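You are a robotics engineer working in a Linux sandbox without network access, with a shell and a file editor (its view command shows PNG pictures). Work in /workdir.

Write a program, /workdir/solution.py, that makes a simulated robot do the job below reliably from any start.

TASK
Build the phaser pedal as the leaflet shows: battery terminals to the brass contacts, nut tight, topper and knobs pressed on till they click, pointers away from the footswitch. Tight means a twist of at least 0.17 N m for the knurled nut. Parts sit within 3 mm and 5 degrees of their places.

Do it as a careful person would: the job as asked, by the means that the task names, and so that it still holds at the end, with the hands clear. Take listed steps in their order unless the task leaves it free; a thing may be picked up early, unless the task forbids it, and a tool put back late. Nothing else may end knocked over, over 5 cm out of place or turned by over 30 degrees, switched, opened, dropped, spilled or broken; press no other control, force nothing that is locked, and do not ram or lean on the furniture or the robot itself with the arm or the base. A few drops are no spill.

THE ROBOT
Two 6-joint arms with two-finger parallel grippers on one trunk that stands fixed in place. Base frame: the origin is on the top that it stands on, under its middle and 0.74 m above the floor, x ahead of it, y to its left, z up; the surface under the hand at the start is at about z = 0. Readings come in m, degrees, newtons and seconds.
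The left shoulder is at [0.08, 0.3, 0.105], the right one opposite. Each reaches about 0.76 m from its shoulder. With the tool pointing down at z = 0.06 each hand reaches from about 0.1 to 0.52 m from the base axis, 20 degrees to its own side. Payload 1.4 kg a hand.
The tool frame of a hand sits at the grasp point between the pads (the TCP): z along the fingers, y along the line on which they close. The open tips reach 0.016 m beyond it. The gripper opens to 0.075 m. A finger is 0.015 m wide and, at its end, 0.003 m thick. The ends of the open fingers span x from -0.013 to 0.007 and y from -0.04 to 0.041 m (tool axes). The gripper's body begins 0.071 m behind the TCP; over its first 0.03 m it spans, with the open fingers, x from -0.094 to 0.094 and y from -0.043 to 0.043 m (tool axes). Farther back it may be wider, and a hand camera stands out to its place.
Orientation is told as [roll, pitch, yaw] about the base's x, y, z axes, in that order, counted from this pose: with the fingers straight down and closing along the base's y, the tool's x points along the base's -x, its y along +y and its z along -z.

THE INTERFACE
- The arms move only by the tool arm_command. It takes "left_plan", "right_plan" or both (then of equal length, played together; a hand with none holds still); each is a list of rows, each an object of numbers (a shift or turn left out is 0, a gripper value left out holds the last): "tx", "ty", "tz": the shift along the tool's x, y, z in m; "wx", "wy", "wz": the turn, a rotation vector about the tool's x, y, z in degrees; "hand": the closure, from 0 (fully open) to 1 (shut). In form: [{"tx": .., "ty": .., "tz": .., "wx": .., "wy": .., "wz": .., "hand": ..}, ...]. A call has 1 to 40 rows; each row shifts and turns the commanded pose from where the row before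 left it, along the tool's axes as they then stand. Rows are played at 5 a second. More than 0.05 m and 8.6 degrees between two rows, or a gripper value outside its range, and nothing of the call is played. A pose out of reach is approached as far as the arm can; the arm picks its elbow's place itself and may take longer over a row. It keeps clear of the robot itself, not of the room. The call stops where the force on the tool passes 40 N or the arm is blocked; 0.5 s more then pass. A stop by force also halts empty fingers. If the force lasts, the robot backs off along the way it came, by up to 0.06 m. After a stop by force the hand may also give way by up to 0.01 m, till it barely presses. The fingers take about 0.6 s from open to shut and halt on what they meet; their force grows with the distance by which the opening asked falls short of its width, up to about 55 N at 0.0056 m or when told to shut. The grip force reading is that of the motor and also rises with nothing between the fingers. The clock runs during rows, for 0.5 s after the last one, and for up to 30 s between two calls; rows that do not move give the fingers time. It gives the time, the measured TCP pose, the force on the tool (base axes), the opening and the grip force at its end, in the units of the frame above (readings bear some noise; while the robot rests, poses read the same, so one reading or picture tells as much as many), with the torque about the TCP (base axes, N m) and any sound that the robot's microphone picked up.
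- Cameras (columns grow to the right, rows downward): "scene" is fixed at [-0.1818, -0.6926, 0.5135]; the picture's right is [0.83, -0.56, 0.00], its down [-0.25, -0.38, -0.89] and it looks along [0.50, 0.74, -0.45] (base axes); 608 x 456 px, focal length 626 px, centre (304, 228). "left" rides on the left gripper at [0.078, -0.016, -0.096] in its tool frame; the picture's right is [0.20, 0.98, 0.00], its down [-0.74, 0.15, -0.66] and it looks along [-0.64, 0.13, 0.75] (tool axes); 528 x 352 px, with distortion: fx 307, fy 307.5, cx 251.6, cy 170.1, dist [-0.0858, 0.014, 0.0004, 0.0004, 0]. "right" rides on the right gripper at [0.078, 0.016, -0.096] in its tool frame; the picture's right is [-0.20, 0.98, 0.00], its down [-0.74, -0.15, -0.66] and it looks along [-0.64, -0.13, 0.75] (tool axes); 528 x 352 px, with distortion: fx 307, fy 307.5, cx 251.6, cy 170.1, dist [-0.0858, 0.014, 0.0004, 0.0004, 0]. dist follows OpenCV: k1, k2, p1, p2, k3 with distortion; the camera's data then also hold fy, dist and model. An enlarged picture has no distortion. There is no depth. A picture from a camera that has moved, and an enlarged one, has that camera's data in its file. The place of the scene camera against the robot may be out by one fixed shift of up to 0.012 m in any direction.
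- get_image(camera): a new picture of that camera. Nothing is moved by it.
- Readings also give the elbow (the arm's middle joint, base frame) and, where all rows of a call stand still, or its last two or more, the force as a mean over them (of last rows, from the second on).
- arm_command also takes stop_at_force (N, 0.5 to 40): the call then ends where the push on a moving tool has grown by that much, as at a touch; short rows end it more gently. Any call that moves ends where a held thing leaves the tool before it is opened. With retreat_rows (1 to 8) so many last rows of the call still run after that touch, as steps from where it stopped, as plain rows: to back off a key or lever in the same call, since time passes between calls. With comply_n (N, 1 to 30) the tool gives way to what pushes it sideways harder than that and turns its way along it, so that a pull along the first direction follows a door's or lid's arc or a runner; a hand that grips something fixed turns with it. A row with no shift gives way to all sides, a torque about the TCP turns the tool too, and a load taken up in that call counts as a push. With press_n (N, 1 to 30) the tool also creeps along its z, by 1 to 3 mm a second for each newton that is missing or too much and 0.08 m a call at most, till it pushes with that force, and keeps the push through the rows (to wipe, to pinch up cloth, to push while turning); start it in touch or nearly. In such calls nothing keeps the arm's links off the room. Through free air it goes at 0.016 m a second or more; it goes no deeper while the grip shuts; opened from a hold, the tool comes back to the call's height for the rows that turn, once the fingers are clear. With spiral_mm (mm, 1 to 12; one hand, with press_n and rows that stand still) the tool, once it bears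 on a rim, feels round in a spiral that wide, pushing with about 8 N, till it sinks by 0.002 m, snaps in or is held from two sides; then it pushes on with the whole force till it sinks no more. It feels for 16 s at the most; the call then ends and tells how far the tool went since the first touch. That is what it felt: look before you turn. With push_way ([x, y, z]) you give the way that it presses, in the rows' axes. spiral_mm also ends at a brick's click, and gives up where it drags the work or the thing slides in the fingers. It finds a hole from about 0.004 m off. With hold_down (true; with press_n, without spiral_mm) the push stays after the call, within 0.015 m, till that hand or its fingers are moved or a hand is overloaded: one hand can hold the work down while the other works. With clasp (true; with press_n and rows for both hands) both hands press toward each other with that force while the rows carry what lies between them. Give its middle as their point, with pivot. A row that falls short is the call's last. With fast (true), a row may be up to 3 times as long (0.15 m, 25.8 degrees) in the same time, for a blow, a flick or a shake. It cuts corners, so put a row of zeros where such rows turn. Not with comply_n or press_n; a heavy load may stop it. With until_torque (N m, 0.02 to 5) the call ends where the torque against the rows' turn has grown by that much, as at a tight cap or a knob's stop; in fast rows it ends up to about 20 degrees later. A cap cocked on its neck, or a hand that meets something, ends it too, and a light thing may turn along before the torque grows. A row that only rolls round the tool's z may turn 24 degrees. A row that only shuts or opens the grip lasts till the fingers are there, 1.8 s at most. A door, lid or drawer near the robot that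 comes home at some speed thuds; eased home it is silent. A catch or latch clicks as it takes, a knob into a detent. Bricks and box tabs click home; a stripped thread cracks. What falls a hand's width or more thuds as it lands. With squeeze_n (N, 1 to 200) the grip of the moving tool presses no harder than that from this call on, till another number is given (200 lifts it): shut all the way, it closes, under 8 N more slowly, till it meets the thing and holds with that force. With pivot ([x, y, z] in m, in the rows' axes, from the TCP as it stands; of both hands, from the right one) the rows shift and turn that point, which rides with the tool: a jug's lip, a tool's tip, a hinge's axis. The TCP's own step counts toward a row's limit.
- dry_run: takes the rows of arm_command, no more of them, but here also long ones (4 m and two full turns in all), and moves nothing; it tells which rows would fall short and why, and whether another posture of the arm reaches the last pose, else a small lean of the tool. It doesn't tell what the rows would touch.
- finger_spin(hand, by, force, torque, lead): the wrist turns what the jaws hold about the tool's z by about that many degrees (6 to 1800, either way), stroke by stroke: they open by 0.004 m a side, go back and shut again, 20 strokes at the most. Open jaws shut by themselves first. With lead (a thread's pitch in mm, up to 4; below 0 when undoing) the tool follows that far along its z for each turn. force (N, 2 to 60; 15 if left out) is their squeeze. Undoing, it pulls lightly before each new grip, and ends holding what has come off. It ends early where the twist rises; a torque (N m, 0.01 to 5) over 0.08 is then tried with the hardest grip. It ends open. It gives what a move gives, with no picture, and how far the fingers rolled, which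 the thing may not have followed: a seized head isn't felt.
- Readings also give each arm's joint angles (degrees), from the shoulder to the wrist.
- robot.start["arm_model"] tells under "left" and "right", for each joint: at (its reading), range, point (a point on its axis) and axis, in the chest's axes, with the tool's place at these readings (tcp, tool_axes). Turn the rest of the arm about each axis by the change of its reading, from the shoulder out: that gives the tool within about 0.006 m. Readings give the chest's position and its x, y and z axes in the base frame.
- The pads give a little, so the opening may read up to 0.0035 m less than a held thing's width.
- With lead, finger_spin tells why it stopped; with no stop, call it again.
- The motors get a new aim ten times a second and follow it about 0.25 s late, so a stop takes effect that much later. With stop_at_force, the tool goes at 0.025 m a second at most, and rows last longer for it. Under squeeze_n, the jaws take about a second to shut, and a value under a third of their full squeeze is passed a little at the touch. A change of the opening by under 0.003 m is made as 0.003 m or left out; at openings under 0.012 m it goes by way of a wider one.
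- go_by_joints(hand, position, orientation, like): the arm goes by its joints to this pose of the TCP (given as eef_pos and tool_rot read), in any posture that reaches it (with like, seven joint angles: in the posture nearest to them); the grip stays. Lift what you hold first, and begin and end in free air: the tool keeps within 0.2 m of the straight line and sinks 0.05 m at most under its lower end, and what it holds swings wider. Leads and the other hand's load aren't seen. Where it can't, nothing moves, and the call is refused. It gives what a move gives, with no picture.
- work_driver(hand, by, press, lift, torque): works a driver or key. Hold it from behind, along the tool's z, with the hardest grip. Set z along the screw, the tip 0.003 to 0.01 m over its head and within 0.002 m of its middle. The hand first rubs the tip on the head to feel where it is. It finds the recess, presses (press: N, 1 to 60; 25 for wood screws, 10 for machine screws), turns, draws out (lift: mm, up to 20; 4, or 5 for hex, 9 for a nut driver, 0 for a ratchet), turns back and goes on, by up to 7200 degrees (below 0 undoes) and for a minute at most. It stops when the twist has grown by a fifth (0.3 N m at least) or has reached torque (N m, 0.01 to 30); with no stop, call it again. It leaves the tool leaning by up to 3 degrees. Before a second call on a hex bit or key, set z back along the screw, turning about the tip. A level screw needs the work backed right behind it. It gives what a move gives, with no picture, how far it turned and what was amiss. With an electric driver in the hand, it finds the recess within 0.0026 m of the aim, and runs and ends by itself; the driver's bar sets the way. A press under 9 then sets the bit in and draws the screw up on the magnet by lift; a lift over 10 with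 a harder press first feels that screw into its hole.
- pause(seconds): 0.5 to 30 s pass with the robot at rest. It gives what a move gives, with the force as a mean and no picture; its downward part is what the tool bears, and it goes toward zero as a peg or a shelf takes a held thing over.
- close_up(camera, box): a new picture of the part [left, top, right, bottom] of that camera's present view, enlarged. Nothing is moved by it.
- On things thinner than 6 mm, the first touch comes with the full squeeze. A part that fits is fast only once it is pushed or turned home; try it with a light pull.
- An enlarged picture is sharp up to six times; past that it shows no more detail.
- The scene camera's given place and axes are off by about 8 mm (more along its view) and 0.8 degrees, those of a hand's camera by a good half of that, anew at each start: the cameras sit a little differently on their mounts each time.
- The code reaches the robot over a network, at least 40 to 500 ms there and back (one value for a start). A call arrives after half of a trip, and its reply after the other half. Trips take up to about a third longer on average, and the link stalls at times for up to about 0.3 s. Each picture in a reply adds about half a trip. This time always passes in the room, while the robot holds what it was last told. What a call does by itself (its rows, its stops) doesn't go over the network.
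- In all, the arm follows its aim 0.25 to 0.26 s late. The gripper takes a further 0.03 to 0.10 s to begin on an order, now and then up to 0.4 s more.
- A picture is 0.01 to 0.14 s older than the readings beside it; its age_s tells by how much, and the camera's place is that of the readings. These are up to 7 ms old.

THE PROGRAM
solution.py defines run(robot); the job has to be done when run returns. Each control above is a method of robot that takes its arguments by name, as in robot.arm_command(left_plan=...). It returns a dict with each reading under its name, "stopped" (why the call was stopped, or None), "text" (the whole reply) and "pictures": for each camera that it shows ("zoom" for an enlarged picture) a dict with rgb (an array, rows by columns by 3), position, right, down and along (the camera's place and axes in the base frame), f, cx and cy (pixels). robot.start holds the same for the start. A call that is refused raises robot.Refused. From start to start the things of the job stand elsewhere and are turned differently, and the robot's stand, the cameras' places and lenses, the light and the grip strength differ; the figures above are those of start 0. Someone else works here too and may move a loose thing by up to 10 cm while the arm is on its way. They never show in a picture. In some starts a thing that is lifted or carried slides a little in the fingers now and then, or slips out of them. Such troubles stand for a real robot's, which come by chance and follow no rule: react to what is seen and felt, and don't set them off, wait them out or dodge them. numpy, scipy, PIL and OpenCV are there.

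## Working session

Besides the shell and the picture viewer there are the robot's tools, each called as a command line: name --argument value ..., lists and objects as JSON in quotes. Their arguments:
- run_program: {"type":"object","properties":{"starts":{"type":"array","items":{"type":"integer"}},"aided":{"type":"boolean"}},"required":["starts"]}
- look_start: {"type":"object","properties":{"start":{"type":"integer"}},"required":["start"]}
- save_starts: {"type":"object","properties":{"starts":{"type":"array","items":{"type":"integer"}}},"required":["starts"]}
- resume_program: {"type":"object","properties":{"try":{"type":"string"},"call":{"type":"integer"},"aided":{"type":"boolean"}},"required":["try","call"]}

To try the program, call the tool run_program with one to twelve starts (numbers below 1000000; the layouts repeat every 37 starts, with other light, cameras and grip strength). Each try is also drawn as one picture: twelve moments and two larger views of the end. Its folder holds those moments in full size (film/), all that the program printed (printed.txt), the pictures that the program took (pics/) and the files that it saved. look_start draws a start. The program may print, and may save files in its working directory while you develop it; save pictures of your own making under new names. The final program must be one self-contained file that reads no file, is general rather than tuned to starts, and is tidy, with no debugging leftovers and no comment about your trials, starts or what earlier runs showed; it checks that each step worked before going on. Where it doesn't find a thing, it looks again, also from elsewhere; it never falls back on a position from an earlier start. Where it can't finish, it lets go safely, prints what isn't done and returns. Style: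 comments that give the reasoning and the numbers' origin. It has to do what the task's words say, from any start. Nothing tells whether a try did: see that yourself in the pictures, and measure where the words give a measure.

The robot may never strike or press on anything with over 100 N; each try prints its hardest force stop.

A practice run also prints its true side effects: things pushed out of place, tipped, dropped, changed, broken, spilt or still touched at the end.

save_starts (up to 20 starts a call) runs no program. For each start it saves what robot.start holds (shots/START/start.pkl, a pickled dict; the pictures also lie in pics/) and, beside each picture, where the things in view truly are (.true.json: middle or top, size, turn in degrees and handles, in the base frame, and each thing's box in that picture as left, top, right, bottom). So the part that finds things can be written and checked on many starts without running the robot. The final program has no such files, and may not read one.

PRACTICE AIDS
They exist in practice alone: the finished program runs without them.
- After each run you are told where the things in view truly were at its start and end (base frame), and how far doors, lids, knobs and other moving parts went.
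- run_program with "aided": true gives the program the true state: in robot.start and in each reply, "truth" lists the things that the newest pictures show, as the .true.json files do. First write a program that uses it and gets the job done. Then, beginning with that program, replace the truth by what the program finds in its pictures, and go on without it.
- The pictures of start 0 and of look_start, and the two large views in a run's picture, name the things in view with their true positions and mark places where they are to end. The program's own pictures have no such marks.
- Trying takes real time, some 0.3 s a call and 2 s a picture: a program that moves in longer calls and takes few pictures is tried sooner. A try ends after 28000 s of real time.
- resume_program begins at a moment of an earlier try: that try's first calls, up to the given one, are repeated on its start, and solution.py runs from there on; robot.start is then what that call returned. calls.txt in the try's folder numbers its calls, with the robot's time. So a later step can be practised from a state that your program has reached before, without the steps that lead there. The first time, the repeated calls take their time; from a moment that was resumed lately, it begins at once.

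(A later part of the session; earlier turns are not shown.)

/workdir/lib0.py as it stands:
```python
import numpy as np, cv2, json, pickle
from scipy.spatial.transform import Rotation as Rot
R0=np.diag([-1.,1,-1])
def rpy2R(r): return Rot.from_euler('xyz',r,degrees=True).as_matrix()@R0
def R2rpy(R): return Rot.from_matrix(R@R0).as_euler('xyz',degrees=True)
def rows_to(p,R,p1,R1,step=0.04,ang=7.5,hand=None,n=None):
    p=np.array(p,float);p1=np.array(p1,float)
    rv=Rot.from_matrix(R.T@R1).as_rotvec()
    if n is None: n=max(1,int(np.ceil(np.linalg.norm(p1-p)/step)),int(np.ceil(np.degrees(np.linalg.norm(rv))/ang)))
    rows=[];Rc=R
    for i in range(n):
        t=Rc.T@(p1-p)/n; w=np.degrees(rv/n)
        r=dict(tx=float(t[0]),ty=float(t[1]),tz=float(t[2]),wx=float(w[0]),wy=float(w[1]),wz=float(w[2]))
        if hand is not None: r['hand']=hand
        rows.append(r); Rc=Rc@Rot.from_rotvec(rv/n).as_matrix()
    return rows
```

View /workdir/tmp/a.png

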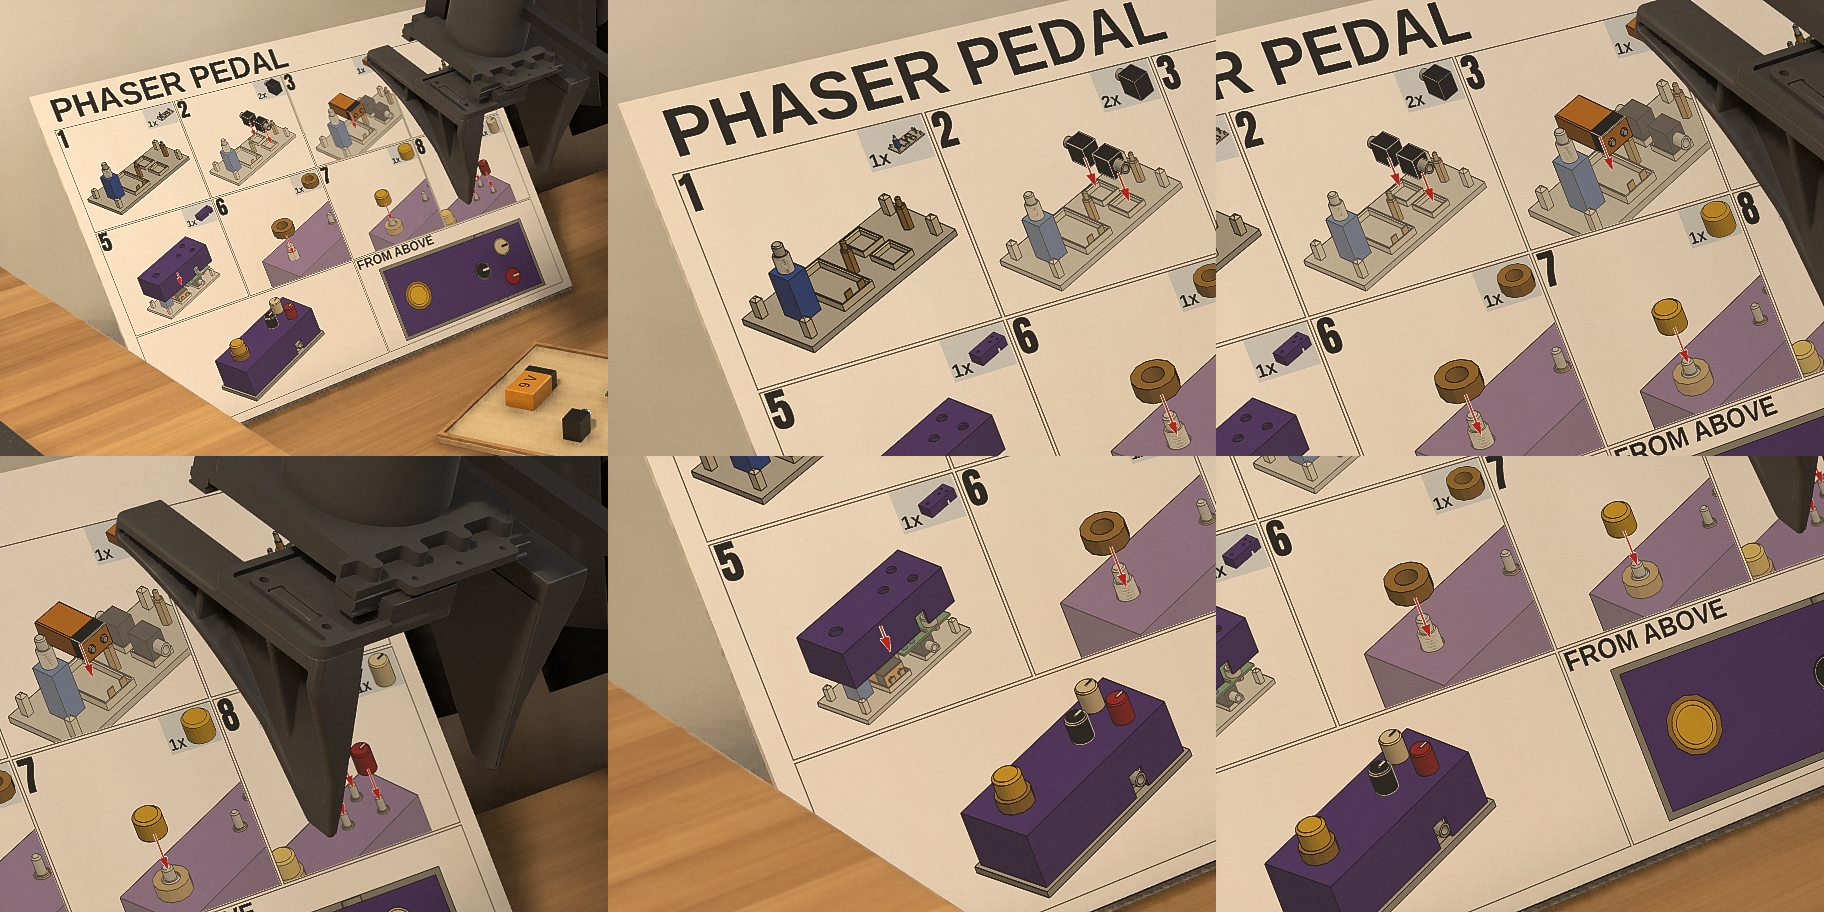

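View /workdir/tmp/b.png

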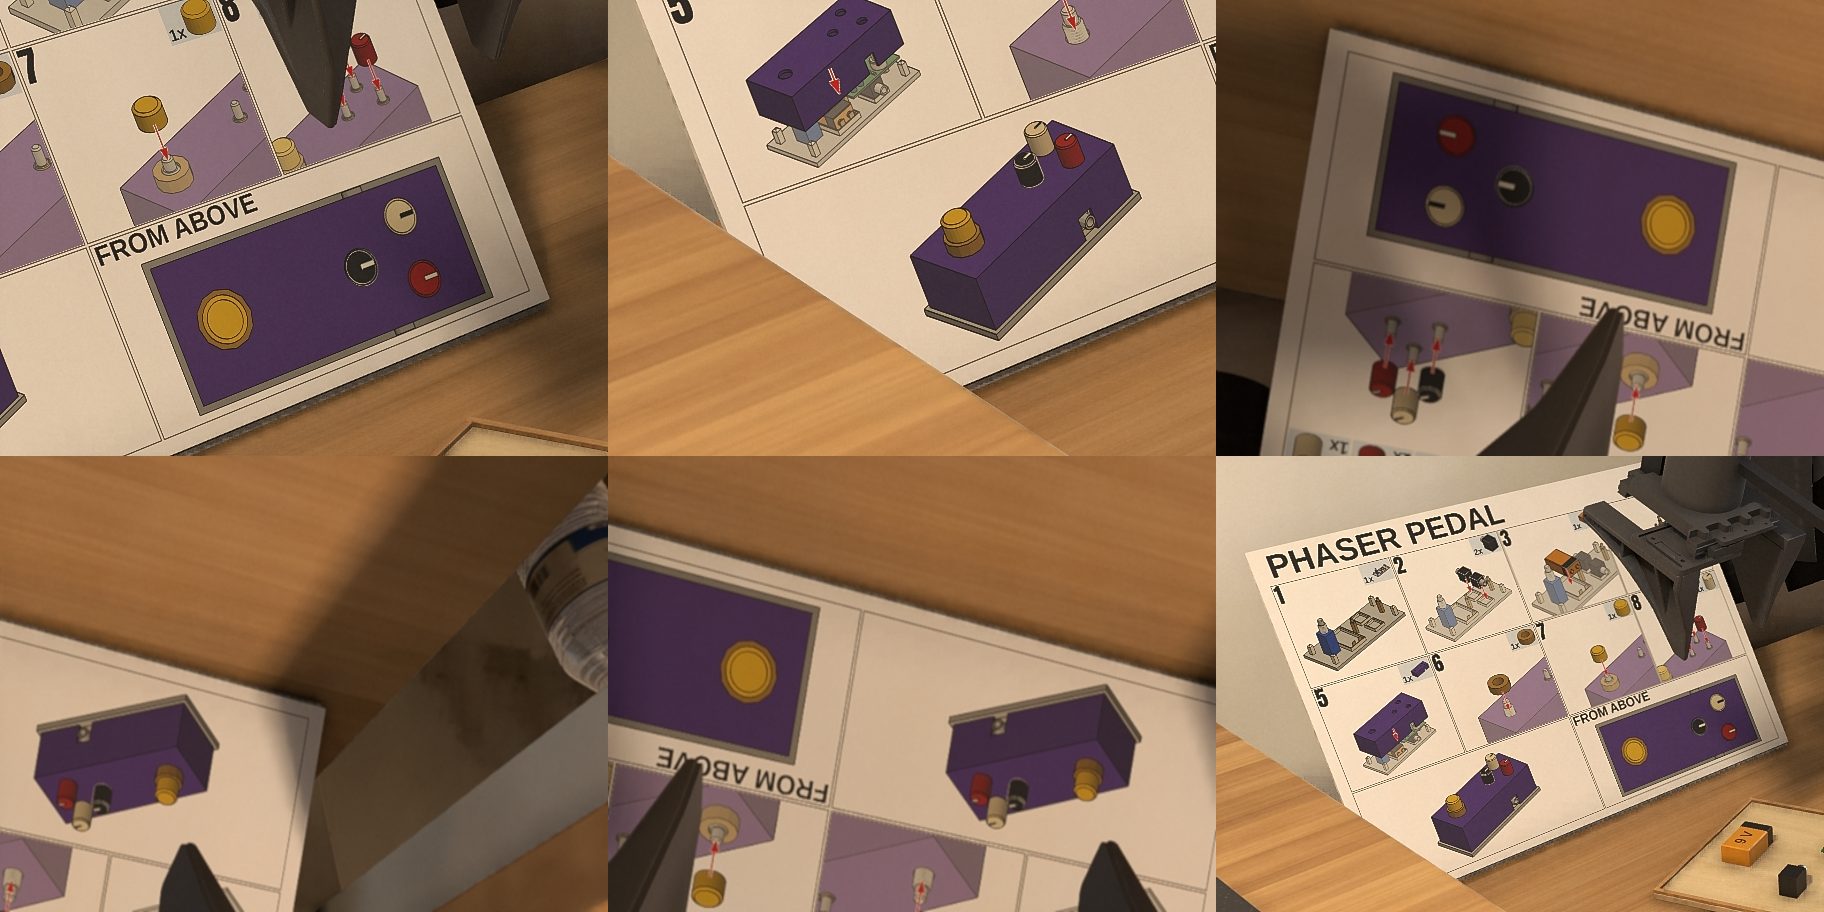

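```bash
cd /workdir; cat >> lib0.py <<'EOF'
class Kin:
    def __init__(s,m,chest=(0,0,0.105)):
        s.at=np.array(m['at']);s.P=np.array(m['point'])+chest;s.A=np.array(m['axis']);s.rng=np.array(m['range'])
        s.T0=np.eye(4);s.T0[:3,3]=np.array(m['tcp'])+chest
        u,_,vt=np.linalg.svd(np.array(m['tool_axes']).T);s.T0[:3,:3]=u@vt
        s.idx=[0,1,3,4,5,6]
    def fk(s,q):
        T=np.eye(4)
        for i in s.idx:
            a=s.A[i]/np.linalg.norm(s.A[i]);R=Rot.from_rotvec(a*np.radians(q[i]-s.at[i])).as_matrix()
            M=np.eye(4);M[:3,:3]=R;M[:3,3]=s.P[i]-R@s.P[i];T=T@M
        return T@s.T0
    def ik(s,p,R,q0=None):
        from scipy.optimize import least_squares
        q=np.array(s.at if q0 is None else q0,float)
        def f(x):
            q[s.idx]=x;T=s.fk(q)
            return np.r_[(T[:3,3]-p)*1000,np.degrees(Rot.from_matrix(T[:3,:3]@R.T).as_rotvec())*3]
        r=least_squares(f,q[s.idx]);q[s.idx]=r.x
        return q,np.linalg.norm(r.fun)
EOF
python3 -c "
from lib0 import *
np.set_printoptions(precision=1,suppress=True,linewidth=200)
d=pickle.load(open('shots/0/start.pkl','rb'))
k=Kin(d['arm_model']['left'])
for r in [0.1,0.15,0.2,0.25,0.3,0.35,0.4,0.45,0.5]:
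    print(r,[ (z,round(k.ik([0.06+r,0.3,z],rpy2R([0,0,0]))[0][4])) for z in [0.02,0.06,0.1,0.12,0.14,0.16,0.18,0.2]])
for r in [0.1,0.15,0.2,0.25,0.3,0.35,0.4,0.45,0.5]:
    print(r,k.ik([0.06+r,0.3,0.06],rpy2R([0,0,0])))
"; sed -n 1,30p tmp/layouts.txt
```

```text
0.1 [(0.02, 57), (0.06, 68), (0.1, 77), (0.12, 82), (0.14, 86), (0.16, 90), (0.18, 94), (0.2, 98)]
0.15 [(0.02, 52), (0.06, 63), (0.1, 72), (0.12, 77), (0.14, 81), (0.16, 86), (0.18, 90), (0.2, 95)]
0.2 [(0.02, 51), (0.06, 61), (0.1, 70), (0.12, 75), (0.14, 79), (0.16, 84), (0.18, 88), (0.2, 93)]
0.25 [(0.02, 52), (0.06, 61), (0.1, 70), (0.12, 74), (0.14, 79), (0.16, 84), (0.18, 88), (0.2, 93)]
0.3 [(0.02, 55), (0.06, 63), (0.1, 72), (0.12, 77), (0.14, 81), (0.16, 86), (0.18, 91), (0.2, 96)]
0.35 [(0.02, 59), (0.06, 68), (0.1, 76), (0.12, 81), (0.14, 86), (0.16, 91), (0.18, 97), (0.2, 104)]
0.4 [(0.02, 67), (0.06, 75), (0.1, 85), (0.12, 90), (0.14, 97), (0.16, 111), (0.18, 112), (0.2, 112)]
0.45 [(0.02, 79), (0.06, 92), (0.1, 101), (0.12, 102), (0.14, 103), (0.16, 103), (0.18, 103), (0.2, 104)]
0.5 [(0.02, 89), (0.06, 91), (0.1, 93), (0.12, 94), (0.14, 94), (0.16, 95), (0.18, 95), (0.2, 95)]
0.1 (array([  0. , -28.4,   0. , 140.6,  67.8,  90. ,   0. ]), np.float64(2.1441852645580113e-11))
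0.15 (array([  0. , -15.7,   0. , 132.9,  62.7,  90. ,   0. ]), np.float64(5.648665727941601e-10))
0.2 (array([  0. ,  -4.1,   0. , 123.5,  60.6,  90. ,   0. ]), np.float64(6.748416712501437e-13))
0.25 (array([  0. ,   6.7,   0. , 112.4,  60.9,  90. ,   0. ]), np.float64(1.5729443038510896e-09))
0.3 (array([ 0. , 17.2,  0. , 99.5, 63.2, 90. ,  0. ]), np.float64(1.1405726556651323e-11))
0.35 (array([ 0. , 28.2,  0. , 84.1, 67.7, 90. ,  0. ]), np.float64(3.2093665240086005e-13))
0.4 (array([ 0. , 40.6,  0. , 64.3, 75.1, 90. ,  0. ]), np.float64(2.717975001774604e-10))
0.45 (array([ 0. , 61. ,  0. , 27.3, 91.7, 90. ,  0. ]), np.float64(2.18478756979938e-10))
0.5 (array([ 0. , 68.1,  0. , 13.7, 91.1, 90. ,  0. ]), np.float64(26.773698658815356))
0 [-0.1818 -0.6926  0.5135] 626.4 [0.4, 0.2962, 0.1086] [0.3988, -0.2964, 0.1187] [0.0001, -0.0001, 0.105] 307.0 307.0
     pedal base [0.244, -0.054, 0.034] [0.064, 0.15, 0.067] -108.0
     pedal jack [0.176, 0.23, 0.016] [0.027, 0.016, 0.02] -86.0
     pedal jack [0.231, 0.234, 0.016] [0.027, 0.016, 0.02] -86.0
     block battery [0.296, 0.197, 0.015] [0.046, 0.026, 0.017] -86.0
     phaser circuit board [0.2, 0.161, 0.032] [0.046, 0.068, 0.034] -86.0
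     pedal shell [0.24, -0.195, 0.027] [0.058, 0.144, 0.042] -90.0
     knurled nut [0.18, -0.253, 0.011] [0.025, 0.025, 0.009] 0.0
     footswitch topper [0.21, -0.297, 0.013] [0.02, 0.02, 0.014] 0.0
     pointer knob [0.24, -0.253, 0.015] [0.016, 0.016, 0.017] -90.0
     pointer knob [0.27, -0.297, 0.015] [0.016, 0.016, 0.017] -90.0
     pointer knob [0.3, -0.253, 0.015] [0.016, 0.016, 0.017] -90.0
     pedal leaflet [0.531, 0.249, 0.133] [0.42, 0.193, 0.265] -94.0
     pedal hardware board [0.24, -0.235, 0.005] [0.18, 0.2, 0.009] -90.0
     pedal electronics board [0.238, 0.193, 0.008] [0.17, 0.2, 0.015] -86.0
1 [-0.518   0.9573  0.6442] 626.4 [0.398, 0.2959, 0.112] [0.3985, -0.2966, 0.1187] [-0.0, 0.0001, 0.105] 307.0 307.0
     pedal base [0.302, -0.036, 0.034] [0.064, 0.15, 0.067] -93.0
     pedal jack [0.233, 0.246, 0.016] [0.027, 0.016, 0.02] -68.0
     pedal jack [0.284, 0.267, 0.016] [0.027, 0.016, 0.02] -68.0
     block battery [0.358, 0.253, 0.015] [0.046, 0.026, 0.017] -68.0
     phaser circuit board [0.278, 0.188, 0.032] [0.046, 0.068, 0.034] -68.0
     pedal shell [0.291, -0.143, 0.027] [0.058, 0.144, 0.042] -90.0
     knurled nut [0.231, -0.2, 0.011] [0.025, 0.025, 0.009] 0.0
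     footswitch topper [0.261, -0.244, 0.013] [0.02, 0.02, 0.014] 0.0
     pointer knob [0.321, -0.245, 0.015] [0.016, 0.016, 0.017] -90.0
     pedal electronics board [0.304, 0.231, 0.008] [0.17, 0.2, 0.015] -68.0
     pedal leaflet [0.595, 0.293, 0.133] [0.42, 0.193, 0.265] -91.0
     pedal hardware board [0.291, -0.183, 0.005] [0.18, 0.2, 0.009] -90.0
2 [-0.2036  0.2677  1.3153] 626.4 [0.3979, 0.296, 0.112] [0.3987, -0.2967, 0.119] [0.0001, 0.0, 0.1048] 307.0 307.0
     pedal base [0.268, -0.058, 0.034] [0.064, 0.15, 0.067] -69.0
```

```bash
cd /workdir; cat lib0.py > solution.py; cat >> solution.py <<'EOF'
CAM={'left':np.array([0.078,-0.016,-0.096]),'right':np.array([0.078,0.016,-0.096])}
def proj(p,X):
    d=np.array(X)-p['position'];z=d@p['along']
    return np.array([p['cx']+p['f']*(d@p['right'])/z,p['cy']+p['f']*(d@p['down'])/z]),z
def run(robot):
    st=robot.start
    T={}
    for t in st['truth']: T.setdefault(t['name'],[]).append(t)
    print(st['truth'])
    def go(h,p1,R,**k):
        nonlocal st
        rows=rows_to(st[h+'_eef_pos'],rpy2R(st[h+'_tool_rot']),p1,R,**k)
        st=robot.arm_command(**{h+'_plan':rows})
        print(h,np.round(p1,4),R2rpy(R).round(1),'->',st[h+'_eef_pos'],st[h+'_tool_rot'],st['stopped'],[l for l in st['text'].split('\n') if 'reach' in l])
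        return st
    def look(h,X,rpy,d):
        R=rpy2R(rpy);c=CAM[h];u=-c/np.linalg.norm(c)
        go(h,np.array(X)-R@u*d,R)
        return robot.get_image(camera=h)['pictures'][h]
    def zoom(h,p,X,size):
        uv,z=proj(p,X);w=max(88,p['f']*size/z);hh=w*2/3
        l=np.clip(uv[0]-w/2,0,528-w);t=np.clip(uv[1]-hh/2,0,352-hh)
        robot.close_up(camera=h,box=[float(l),float(t),float(l+w),float(t+hh)])
    B=np.array(T['pedal base'][0]['centre']);B[2]=0.015
    go('left',[0.3,0.2,0.14],rpy2R([0,0,-20]))
    for rpy in ([0,0,-20],):
        for n in ['pedal jack','block battery','phaser circuit board']:
            X=T[n][0]['centre'];p=look('left',X,rpy,0.09);zoom('left',p,X,0.11 if 'circ' in n else 0.07)
    for rpy in ([0,0,-90],[0,0,60]):
        for n in ['pedal jack','block battery','phaser circuit board']:
            X=T[n][0]['centre'];p=look('left',X,rpy,0.09);zoom('left',p,X,0.11 if 'circ' in n else 0.07)
    go('left',[0.3,0.1,0.14],rpy2R([0,0,0]))
    for rpy in ([0,0,0],[0,0,-90],[0,0,-160]):
        p=look('left',B,rpy,0.14);zoom('left',p,B,0.2)
        for dx in (-0.045,0,0.045): zoom('left',p,B+[dx,0,0],0.09)
    go('left',[0.3,0.1,0.14],rpy2R([0,0,-80]))
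    go('left',[0.3,0.3,0.14],rpy2R([0,0,0]))
    for rpy in ([0,0,0],[0,0,90]):
        for n in ['pedal shell','knurled nut','footswitch topper','pointer knob']:
            X=T[n][0]['centre'];p=look('right',X,rpy,0.12 if 'shell' in n else 0.09);zoom('right',p,X,0.2 if 'shell' in n else 0.05)
    go('right',[0.3,-0.15,0.14],rpy2R([0,0,90]))
    p=look('right',B,[0,0,90],0.14);zoom('right',p,B,0.2)
    for dx in (-0.045,0,0.045): zoom('right',p,B+[dx,0,0],0.09)
EOF
```

```text
(no output)
```

run_program --starts '[8]' --aided true

```text
start 8: the program ran to its end; ended at 85 s after 80 calls; force stops 0; side effects: none; picture: runs/004_start8/film.png
truly, at the start (base frame, m): pedal base middle [0.301, -0.043, 0.034], turned -93.0 degrees; pedal jack middle [0.248, 0.27, 0.016], turned -88.0 degrees; pedal jack middle [0.303, 0.272, 0.016], turned -88.0 degrees; block battery middle [0.367, 0.233, 0.015], turned -88.0 degrees; phaser circuit board middle [0.27, 0.2, 0.032], turned -88.0 degrees; pedal shell middle [0.288, -0.15, 0.027], turned -89.0 degrees; knurled nut middle [0.229, -0.209, 0.011], turned 1.0 degrees; footswitch topper middle [0.259, -0.252, 0.013], turned 1.0 degrees; pointer knob middle [0.289, -0.208, 0.015], turned -89.0 degrees; pointer knob middle [0.319, -0.251, 0.015], turned -89.0 degrees; pointer knob middle [0.349, -0.207, 0.015], turned -89.0 degrees; teal band t-shirt middle [0.513, -0.271, 0.032], its own corners (two of the hem, then the upper outer ends) [[0.434, -0.275, 0.001], [0.506, -0.267, 0.001], [0.562, -0.369, 0.001], [0.458, -0.194, 0.001]], the middle of its top edge [0.597, -0.293, 0.005], 21% lying open; pedal electronics board middle [0.309, 0.231, 0.008], turned -88.0 degrees; pedal hardware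 board middle [0.289, -0.19, 0.005], turned -89.0 degrees; pedal leaflet middle [0.596, 0.305, 0.133], turned -89.0 degrees
truly, at the end (base frame, m): pedal base middle [0.301, -0.043, 0.034], turned -93.0 degrees; pedal jack middle [0.248, 0.27, 0.016], turned -88.0 degrees; pedal jack middle [0.303, 0.272, 0.016], turned -88.0 degrees; block battery middle [0.367, 0.233, 0.015], turned -88.0 degrees; phaser circuit board middle [0.27, 0.2, 0.032], turned -88.0 degrees; pedal shell middle [0.288, -0.15, 0.027], turned -89.0 degrees; knurled nut middle [0.229, -0.209, 0.011], turned 1.0 degrees; footswitch topper middle [0.259, -0.252, 0.013], turned 1.0 degrees; pointer knob middle [0.289, -0.208, 0.015], turned -89.0 degrees; pointer knob middle [0.319, -0.251, 0.015], turned -89.0 degrees; pointer knob middle [0.349, -0.207, 0.015], turned -89.0 degrees; pedal hardware board middle [0.289, -0.19, 0.005], turned -89.0 degrees; pedal electronics board middle [0.309, 0.231, 0.008], turned -88.0 degrees; teal band t-shirt middle [0.513, -0.271, 0.032], its own corners (two of the hem, then the upper outer ends) [[0.434, -0.275, 0.001], [0.506, -0.267, 0.001], [0.562, -0.369, 0.001], [0.458, -0.194, 0.001]], the middle of its top edge [0.597, -0.293, 0.005], 21% lying open; pedal leaflet middle [0.596, 0.305, 0.133], turned -89.0 degrees; kitchen scale middle [0.28, 0.75, 0.149], turned -90.0 degrees
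 0.   0. -20.] -> [0.3018, 0.1984, 0.1389] [-0.3, -0.2, -20.0] None []
left [0.1912 0.2784 0.0853] [  0.   0. -20.] -> [0.1889, 0.2781, 0.087] [-0.2, 0.2, -20.0] None []
left [0.3102 0.2414 0.0843] [  0.   0. -20.] -> [0.3066, 0.2443, 0.0844] [0.0, 0.5, -20.0] None []
left [0.2132 0.2084 0.1013] [  0.   0. -20.] -> [0.2198, 0.2073, 0.0992] [0.1, -0.8, -20.0] None []
left [0.2365 0.3263 0.0853] [  0.   0. -90.] -> [0.2353, 0.3265, 0.0865] [0.1, 0.3, -90.0] None []
left [0.3555 0.2893 0.0843] [  0.   0. -90.] -> [0.3488, 0.2917, 0.0831] [-0.8, 0.5, -90.1] None []
left [0.2585 0.2563 0.1013] [  0.   0. -90.] -> [0.2646, 0.2535, 0.0998] [0.8, -0.3, -90.1] None []
left [0.2299 0.2155 0.0853] [ 0.  0. 60.] -> [0.2295, 0.216, 0.0868] [-0.1, 0.0, 60.1] None []
left [0.3489 0.1785 0.0843] [ 0.  0. 60.] -> [0.3467, 0.1804, 0.0836] [0.0, 0.0, 60.3] None []
left [0.2519 0.1455 0.1013] [ 0.  0. 60.] -> [0.256, 0.1435, 0.1009] [-0.2, 0.2, 60.2] None []
left [0.3  0.1  0.14] [0. 0. 0.] -> [0.2967, 0.1002, 0.1393] [-0.1, -0.1, 0.1] None []
left [ 0.2134 -0.061   0.1228] [0. 0. 0.] -> [0.2118, -0.06, 0.1235] [0.0, 0.4, -0.4] None []
left [0.283  0.0446 0.1228] [  0.   0. -90.] -> [0.2821, 0.0434, 0.1214] [0.0, 0.9, -90.1] None []
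left [0.3771 0.0038 0.1228] [   0.    0. -160.] -> [0.3783, 0.0038, 0.126] [0.7, 0.1, -160.0] None []
left [0.3  0.1  0.14] [  0.   0. -80.] -> [0.3005, 0.0994, 0.1377] [-0.4, 0.5, -80.6] None []
left [0.3  0.3  0.14] [0. 0. 0.] -> [0.298, 0.3008, 0.1397] [0.0, -0.2, 0.4] None []
right [ 0.213  -0.1346  0.1194] [0. 0. 0.] -> [0.2132, -0.1339, 0.1193] [0.1, 0.8, 0.1] None []
right [ 0.1727 -0.1975  0.0803] [0. 0. 0.] -> [0.1721, -0.1971, 0.0799] [0.0, -0.6, -0.1] None []
right [ 0.2027 -0.2405  0.0823] [0. 0. 0.] -> [0.2012, -0.2424, 0.0815] [-0.4, -0.3, -0.1] None []
right [ 0.2327 -0.1965  0.0843] [0. 0. 0.] -> [0.2324, -0.1981, 0.0845] [0.0, 0.2, 0.0] None []
right [ 0.2726 -0.225   0.1194] [ 0.  0. 90.] -> [0.2762, -0.2225, 0.1193] [-0.1, -0.4, 89.8] None []
right [ 0.2175 -0.2653  0.0803] [ 0.  0. 90.] -> [0.2167, -0.2648, 0.0806] [0.3, 0.2, 90.4] None []
right [ 0.2475 -0.3083  0.0823] [ 0.  0. 90.] -> [0.244, -0.3097, 0.0816] [0.1, 0.1, 89.8] None []
right [ 0.2775 -0.2643  0.0843] [ 0.  0. 90.] -> [0.278, -0.265, 0.0853] [-0.2, -0.1, 89.9] None []
right [ 0.3  -0.15  0.14] [ 0.  0. 90.] -> [0.3011, -0.1493, 0.1397] [-0.2, -0.5, 90.4] None []
right [ 0.283  -0.1306  0.1228] [ 0.  0. 90.] -> [0.2828, -0.1296, 0.126] [0.4, -0.2, 89.9] None []
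```

```bash
cd /workdir; cat > mont.py <<'EOF'
import cv2,sys,glob,numpy as np,os
def mont(files,out,cols=3,w=528,rot=True):
    ims=[]
    for f in files:
        im=cv2.imread(f) if isinstance(f,str) else f
        if rot: im=im[::-1,::-1].copy()
        im=cv2.resize(im,(w,int(w*2/3)),interpolation=cv2.INTER_AREA if im.shape[1]>w else cv2.INTER_CUBIC)
        if isinstance(f,str): cv2.putText(im,os.path.basename(f)[:-4],(5,18),0,0.55,(0,255,255),1)
        ims.append(im)
    while len(ims)%cols: ims.append(np.zeros_like(ims[0]))
    cv2.imwrite(out,np.vstack([np.hstack(ims[i:i+cols]) for i in range(0,len(ims),cols)]))
if __name__=='__main__':
    d=sys.argv[1];fs=sorted(glob.glob(d+'/pics/*.png'))
    sel=[f for n in sys.argv[3].split(',') for f in fs if int(os.path.basename(f).split('_')[0])==int(n)]
    mont(sel,sys.argv[2],int(sys.argv[4]) if len(sys.argv)>4 else 3,int(sys.argv[5]) if len(sys.argv)>5 else 528)
EOF
ls runs/004_start8/pics/*.png | xargs -n1 basename | tr '\n' ' '; head -c 1200 runs/004_start8/printed.txt
```

```text
000_left.png 000_right.png 000_scene.png 003_left.png 004_zoom.png 007_left.png 008_zoom.png 010_left.png 011_zoom.png 014_left.png 015_zoom.png 017_left.png 018_zoom.png 021_left.png 022_zoom.png 025_left.png 026_zoom.png 028_left.png 029_zoom.png 032_left.png 033_zoom.png 037_left.png 038_zoom.png 039_zoom.png 040_zoom.png 041_zoom.png 044_left.png 045_zoom.png 046_zoom.png 047_zoom.png 048_zoom.png 051_left.png 052_zoom.png 053_zoom.png 054_zoom.png 055_zoom.png 061_right.png 062_zoom.png 064_right.png 065_zoom.png 068_right.png 069_zoom.png 071_right.png 072_zoom.png 075_right.png 076_zoom.png 078_right.png 079_zoom.png 082_right.png 083_zoom.png 085_right.png 086_zoom.png 090_right.png 091_zoom.png 092_zoom.png 093_zoom.png 094_zoom.png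 [{'name': 'pedal base', 'centre': [0.301, -0.043, 0.034], 'size': [0.064, 0.15, 0.067], 'yaw': -93.0, 'tilt': 0, 'foot_top_z': [0.0, 0.067]}, {'name': 'pedal jack', 'centre': [0.248, 0.27, 0.016], 'size': [0.027, 0.016, 0.02], 'yaw': -88.0, 'tilt': 0, 'foot_top_z': [0.006, 0.026]}, {'name': 'pedal jack', 'centre': [0.303, 0.272, 0.016], 'size': [0.027, 0.016, 0.02], 'yaw': -88.0, 'tilt': 0, 'foot_top_z': [0.006, 0.026]}, {'name': 'block battery', 'centre': [0.367, 0.233, 0.015], 'size': [0.046, 0.026, 0.017], 'yaw': -88.0, 'tilt': 0, 'foot_top_z': [0.006, 0.023]}, {'name': 'phaser circuit board', 'centre': [0.27, 0.2, 0.032], 'size': [0.046, 0.068, 0.034], 'yaw': -88.0, 'tilt': 0, 'foot_top_z': [0.015, 0.049]}, {'name': 'pedal shell', 'centre': [0.288, -0.15, 0.027], 'size': [0.058, 0.144, 0.042], 'yaw': -89.0, 'tilt': 0, 'foot_top_z': [0.006, 0.048]}, {'name': 'knurled nut', 'centre': [0.229, -0.209, 0.011], 'size': [0.025, 0.025, 0.009], 'yaw': 1.0, 'tilt': 0, 'foot_top_z': [0.006, 0.015]}, {'name': 'footswitch topper', 'centre': [0.259, -0.252, 0.013], 'size': [0.02, 0.02, 0.014], 'yaw': 1.0, 'tilt': 0, 'foot_top_z': [0.006, 0.02]}, {'name': 'pointer knob', 'centre': [0.289, -0.
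```

```bash
cd /workdir; python3 mont.py runs/004_start8 tmp/a.png 3,4,8,11,15,18,22,26,29,33,7,10; python3 mont.py runs/004_start8 tmp/b.png 37,38,39,40,41,44,45,46,47,48,51,52
```

```text
(no output)
```

View /workdir/tmp/a.png

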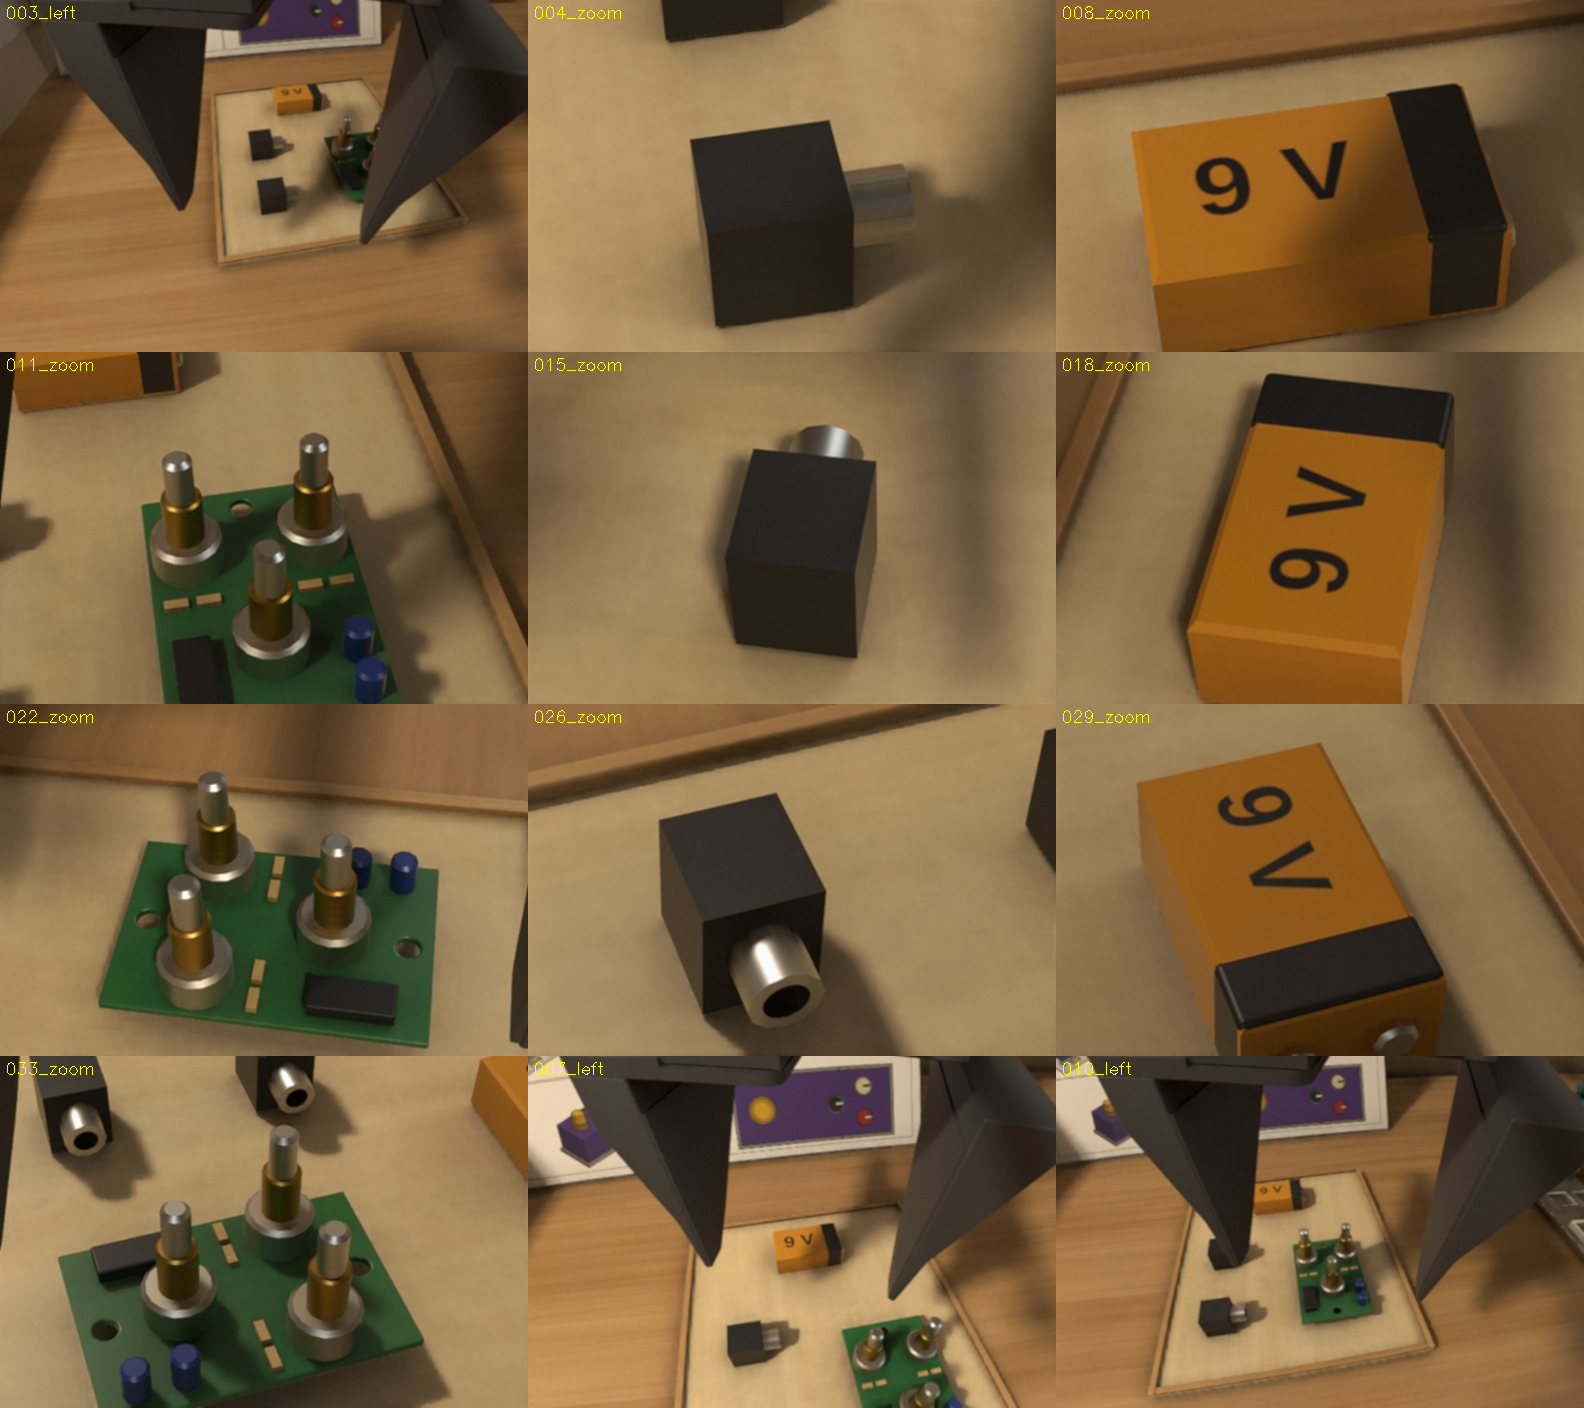

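View /workdir/tmp/b.png

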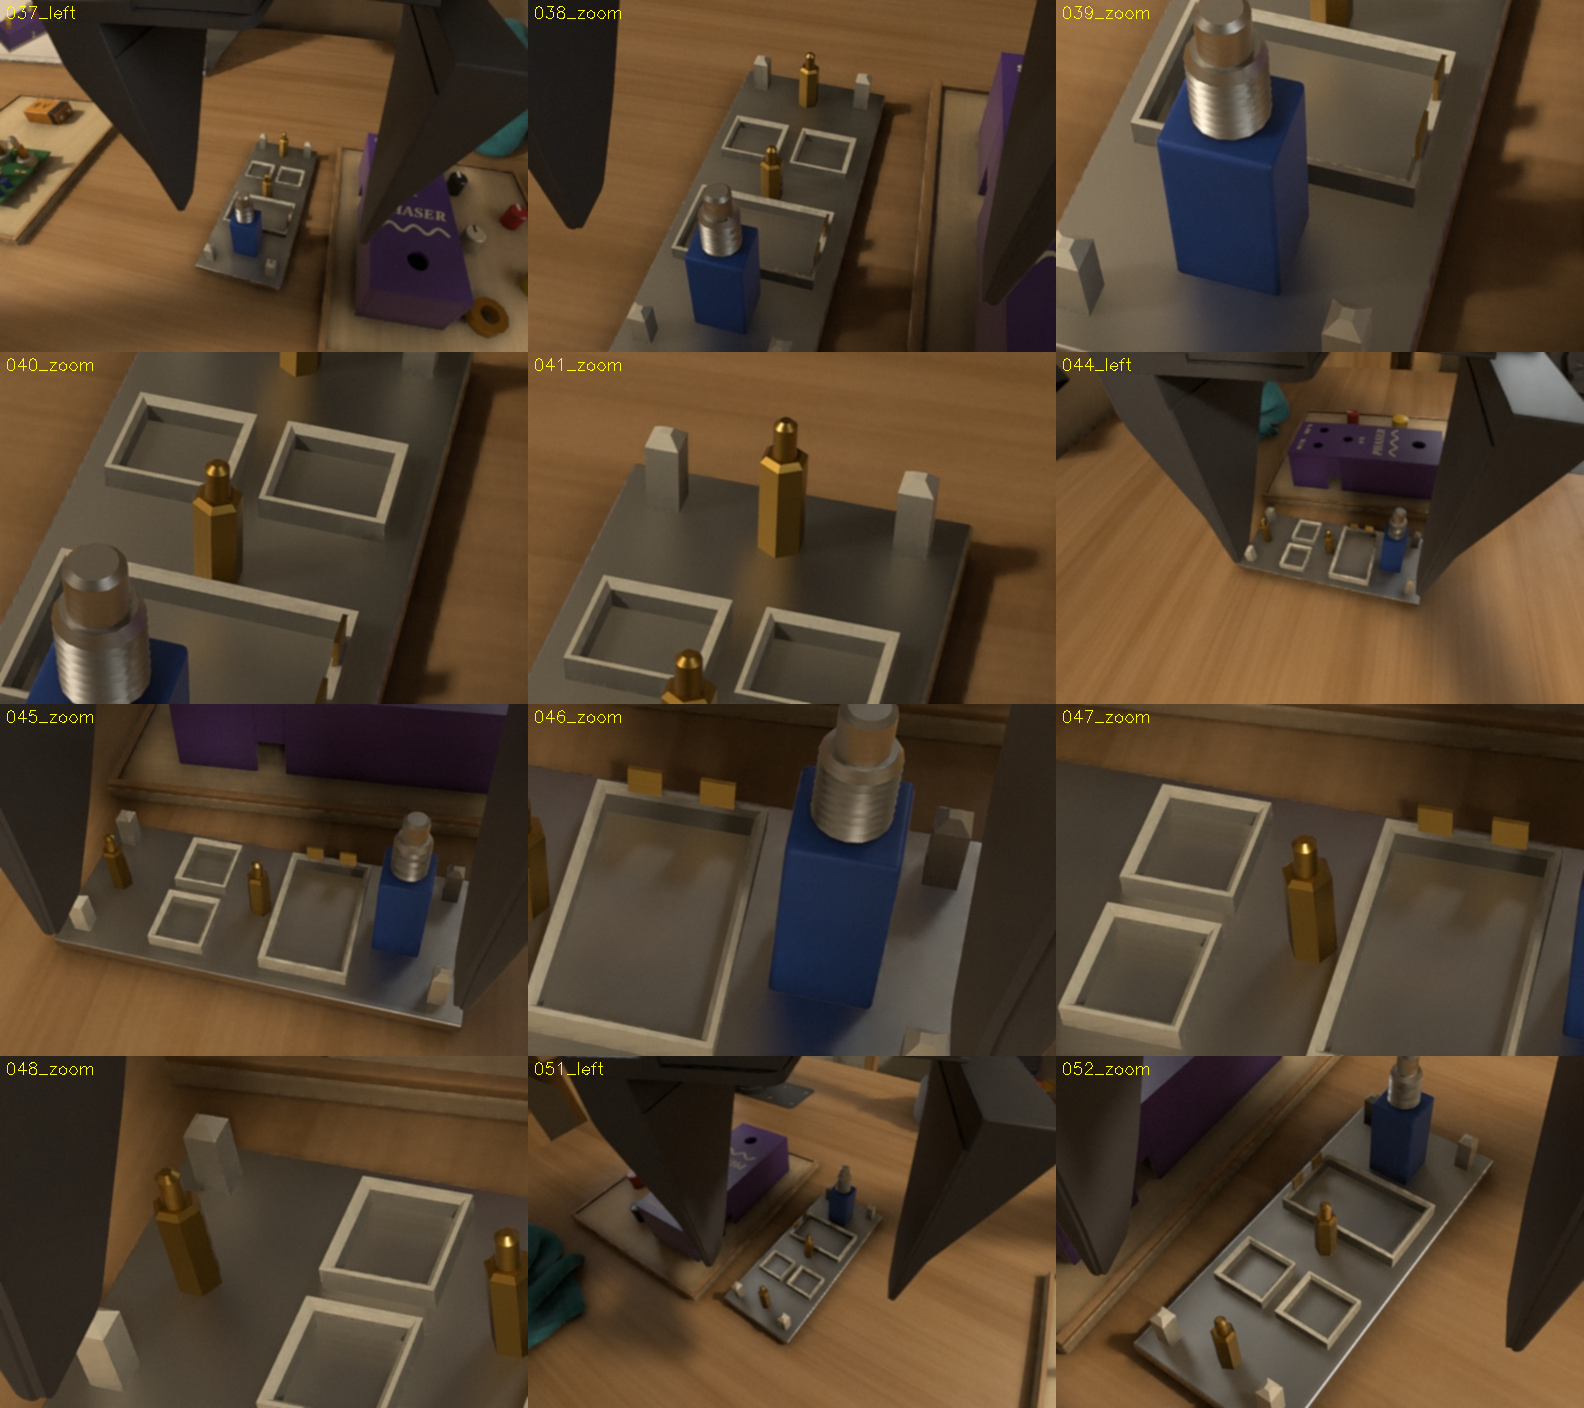

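```bash
cd /workdir; python3 mont.py runs/004_start8 tmp/a.png 61,62,65,69,72,76,79,83,86,90,91,92
```

```text
(no output)
```

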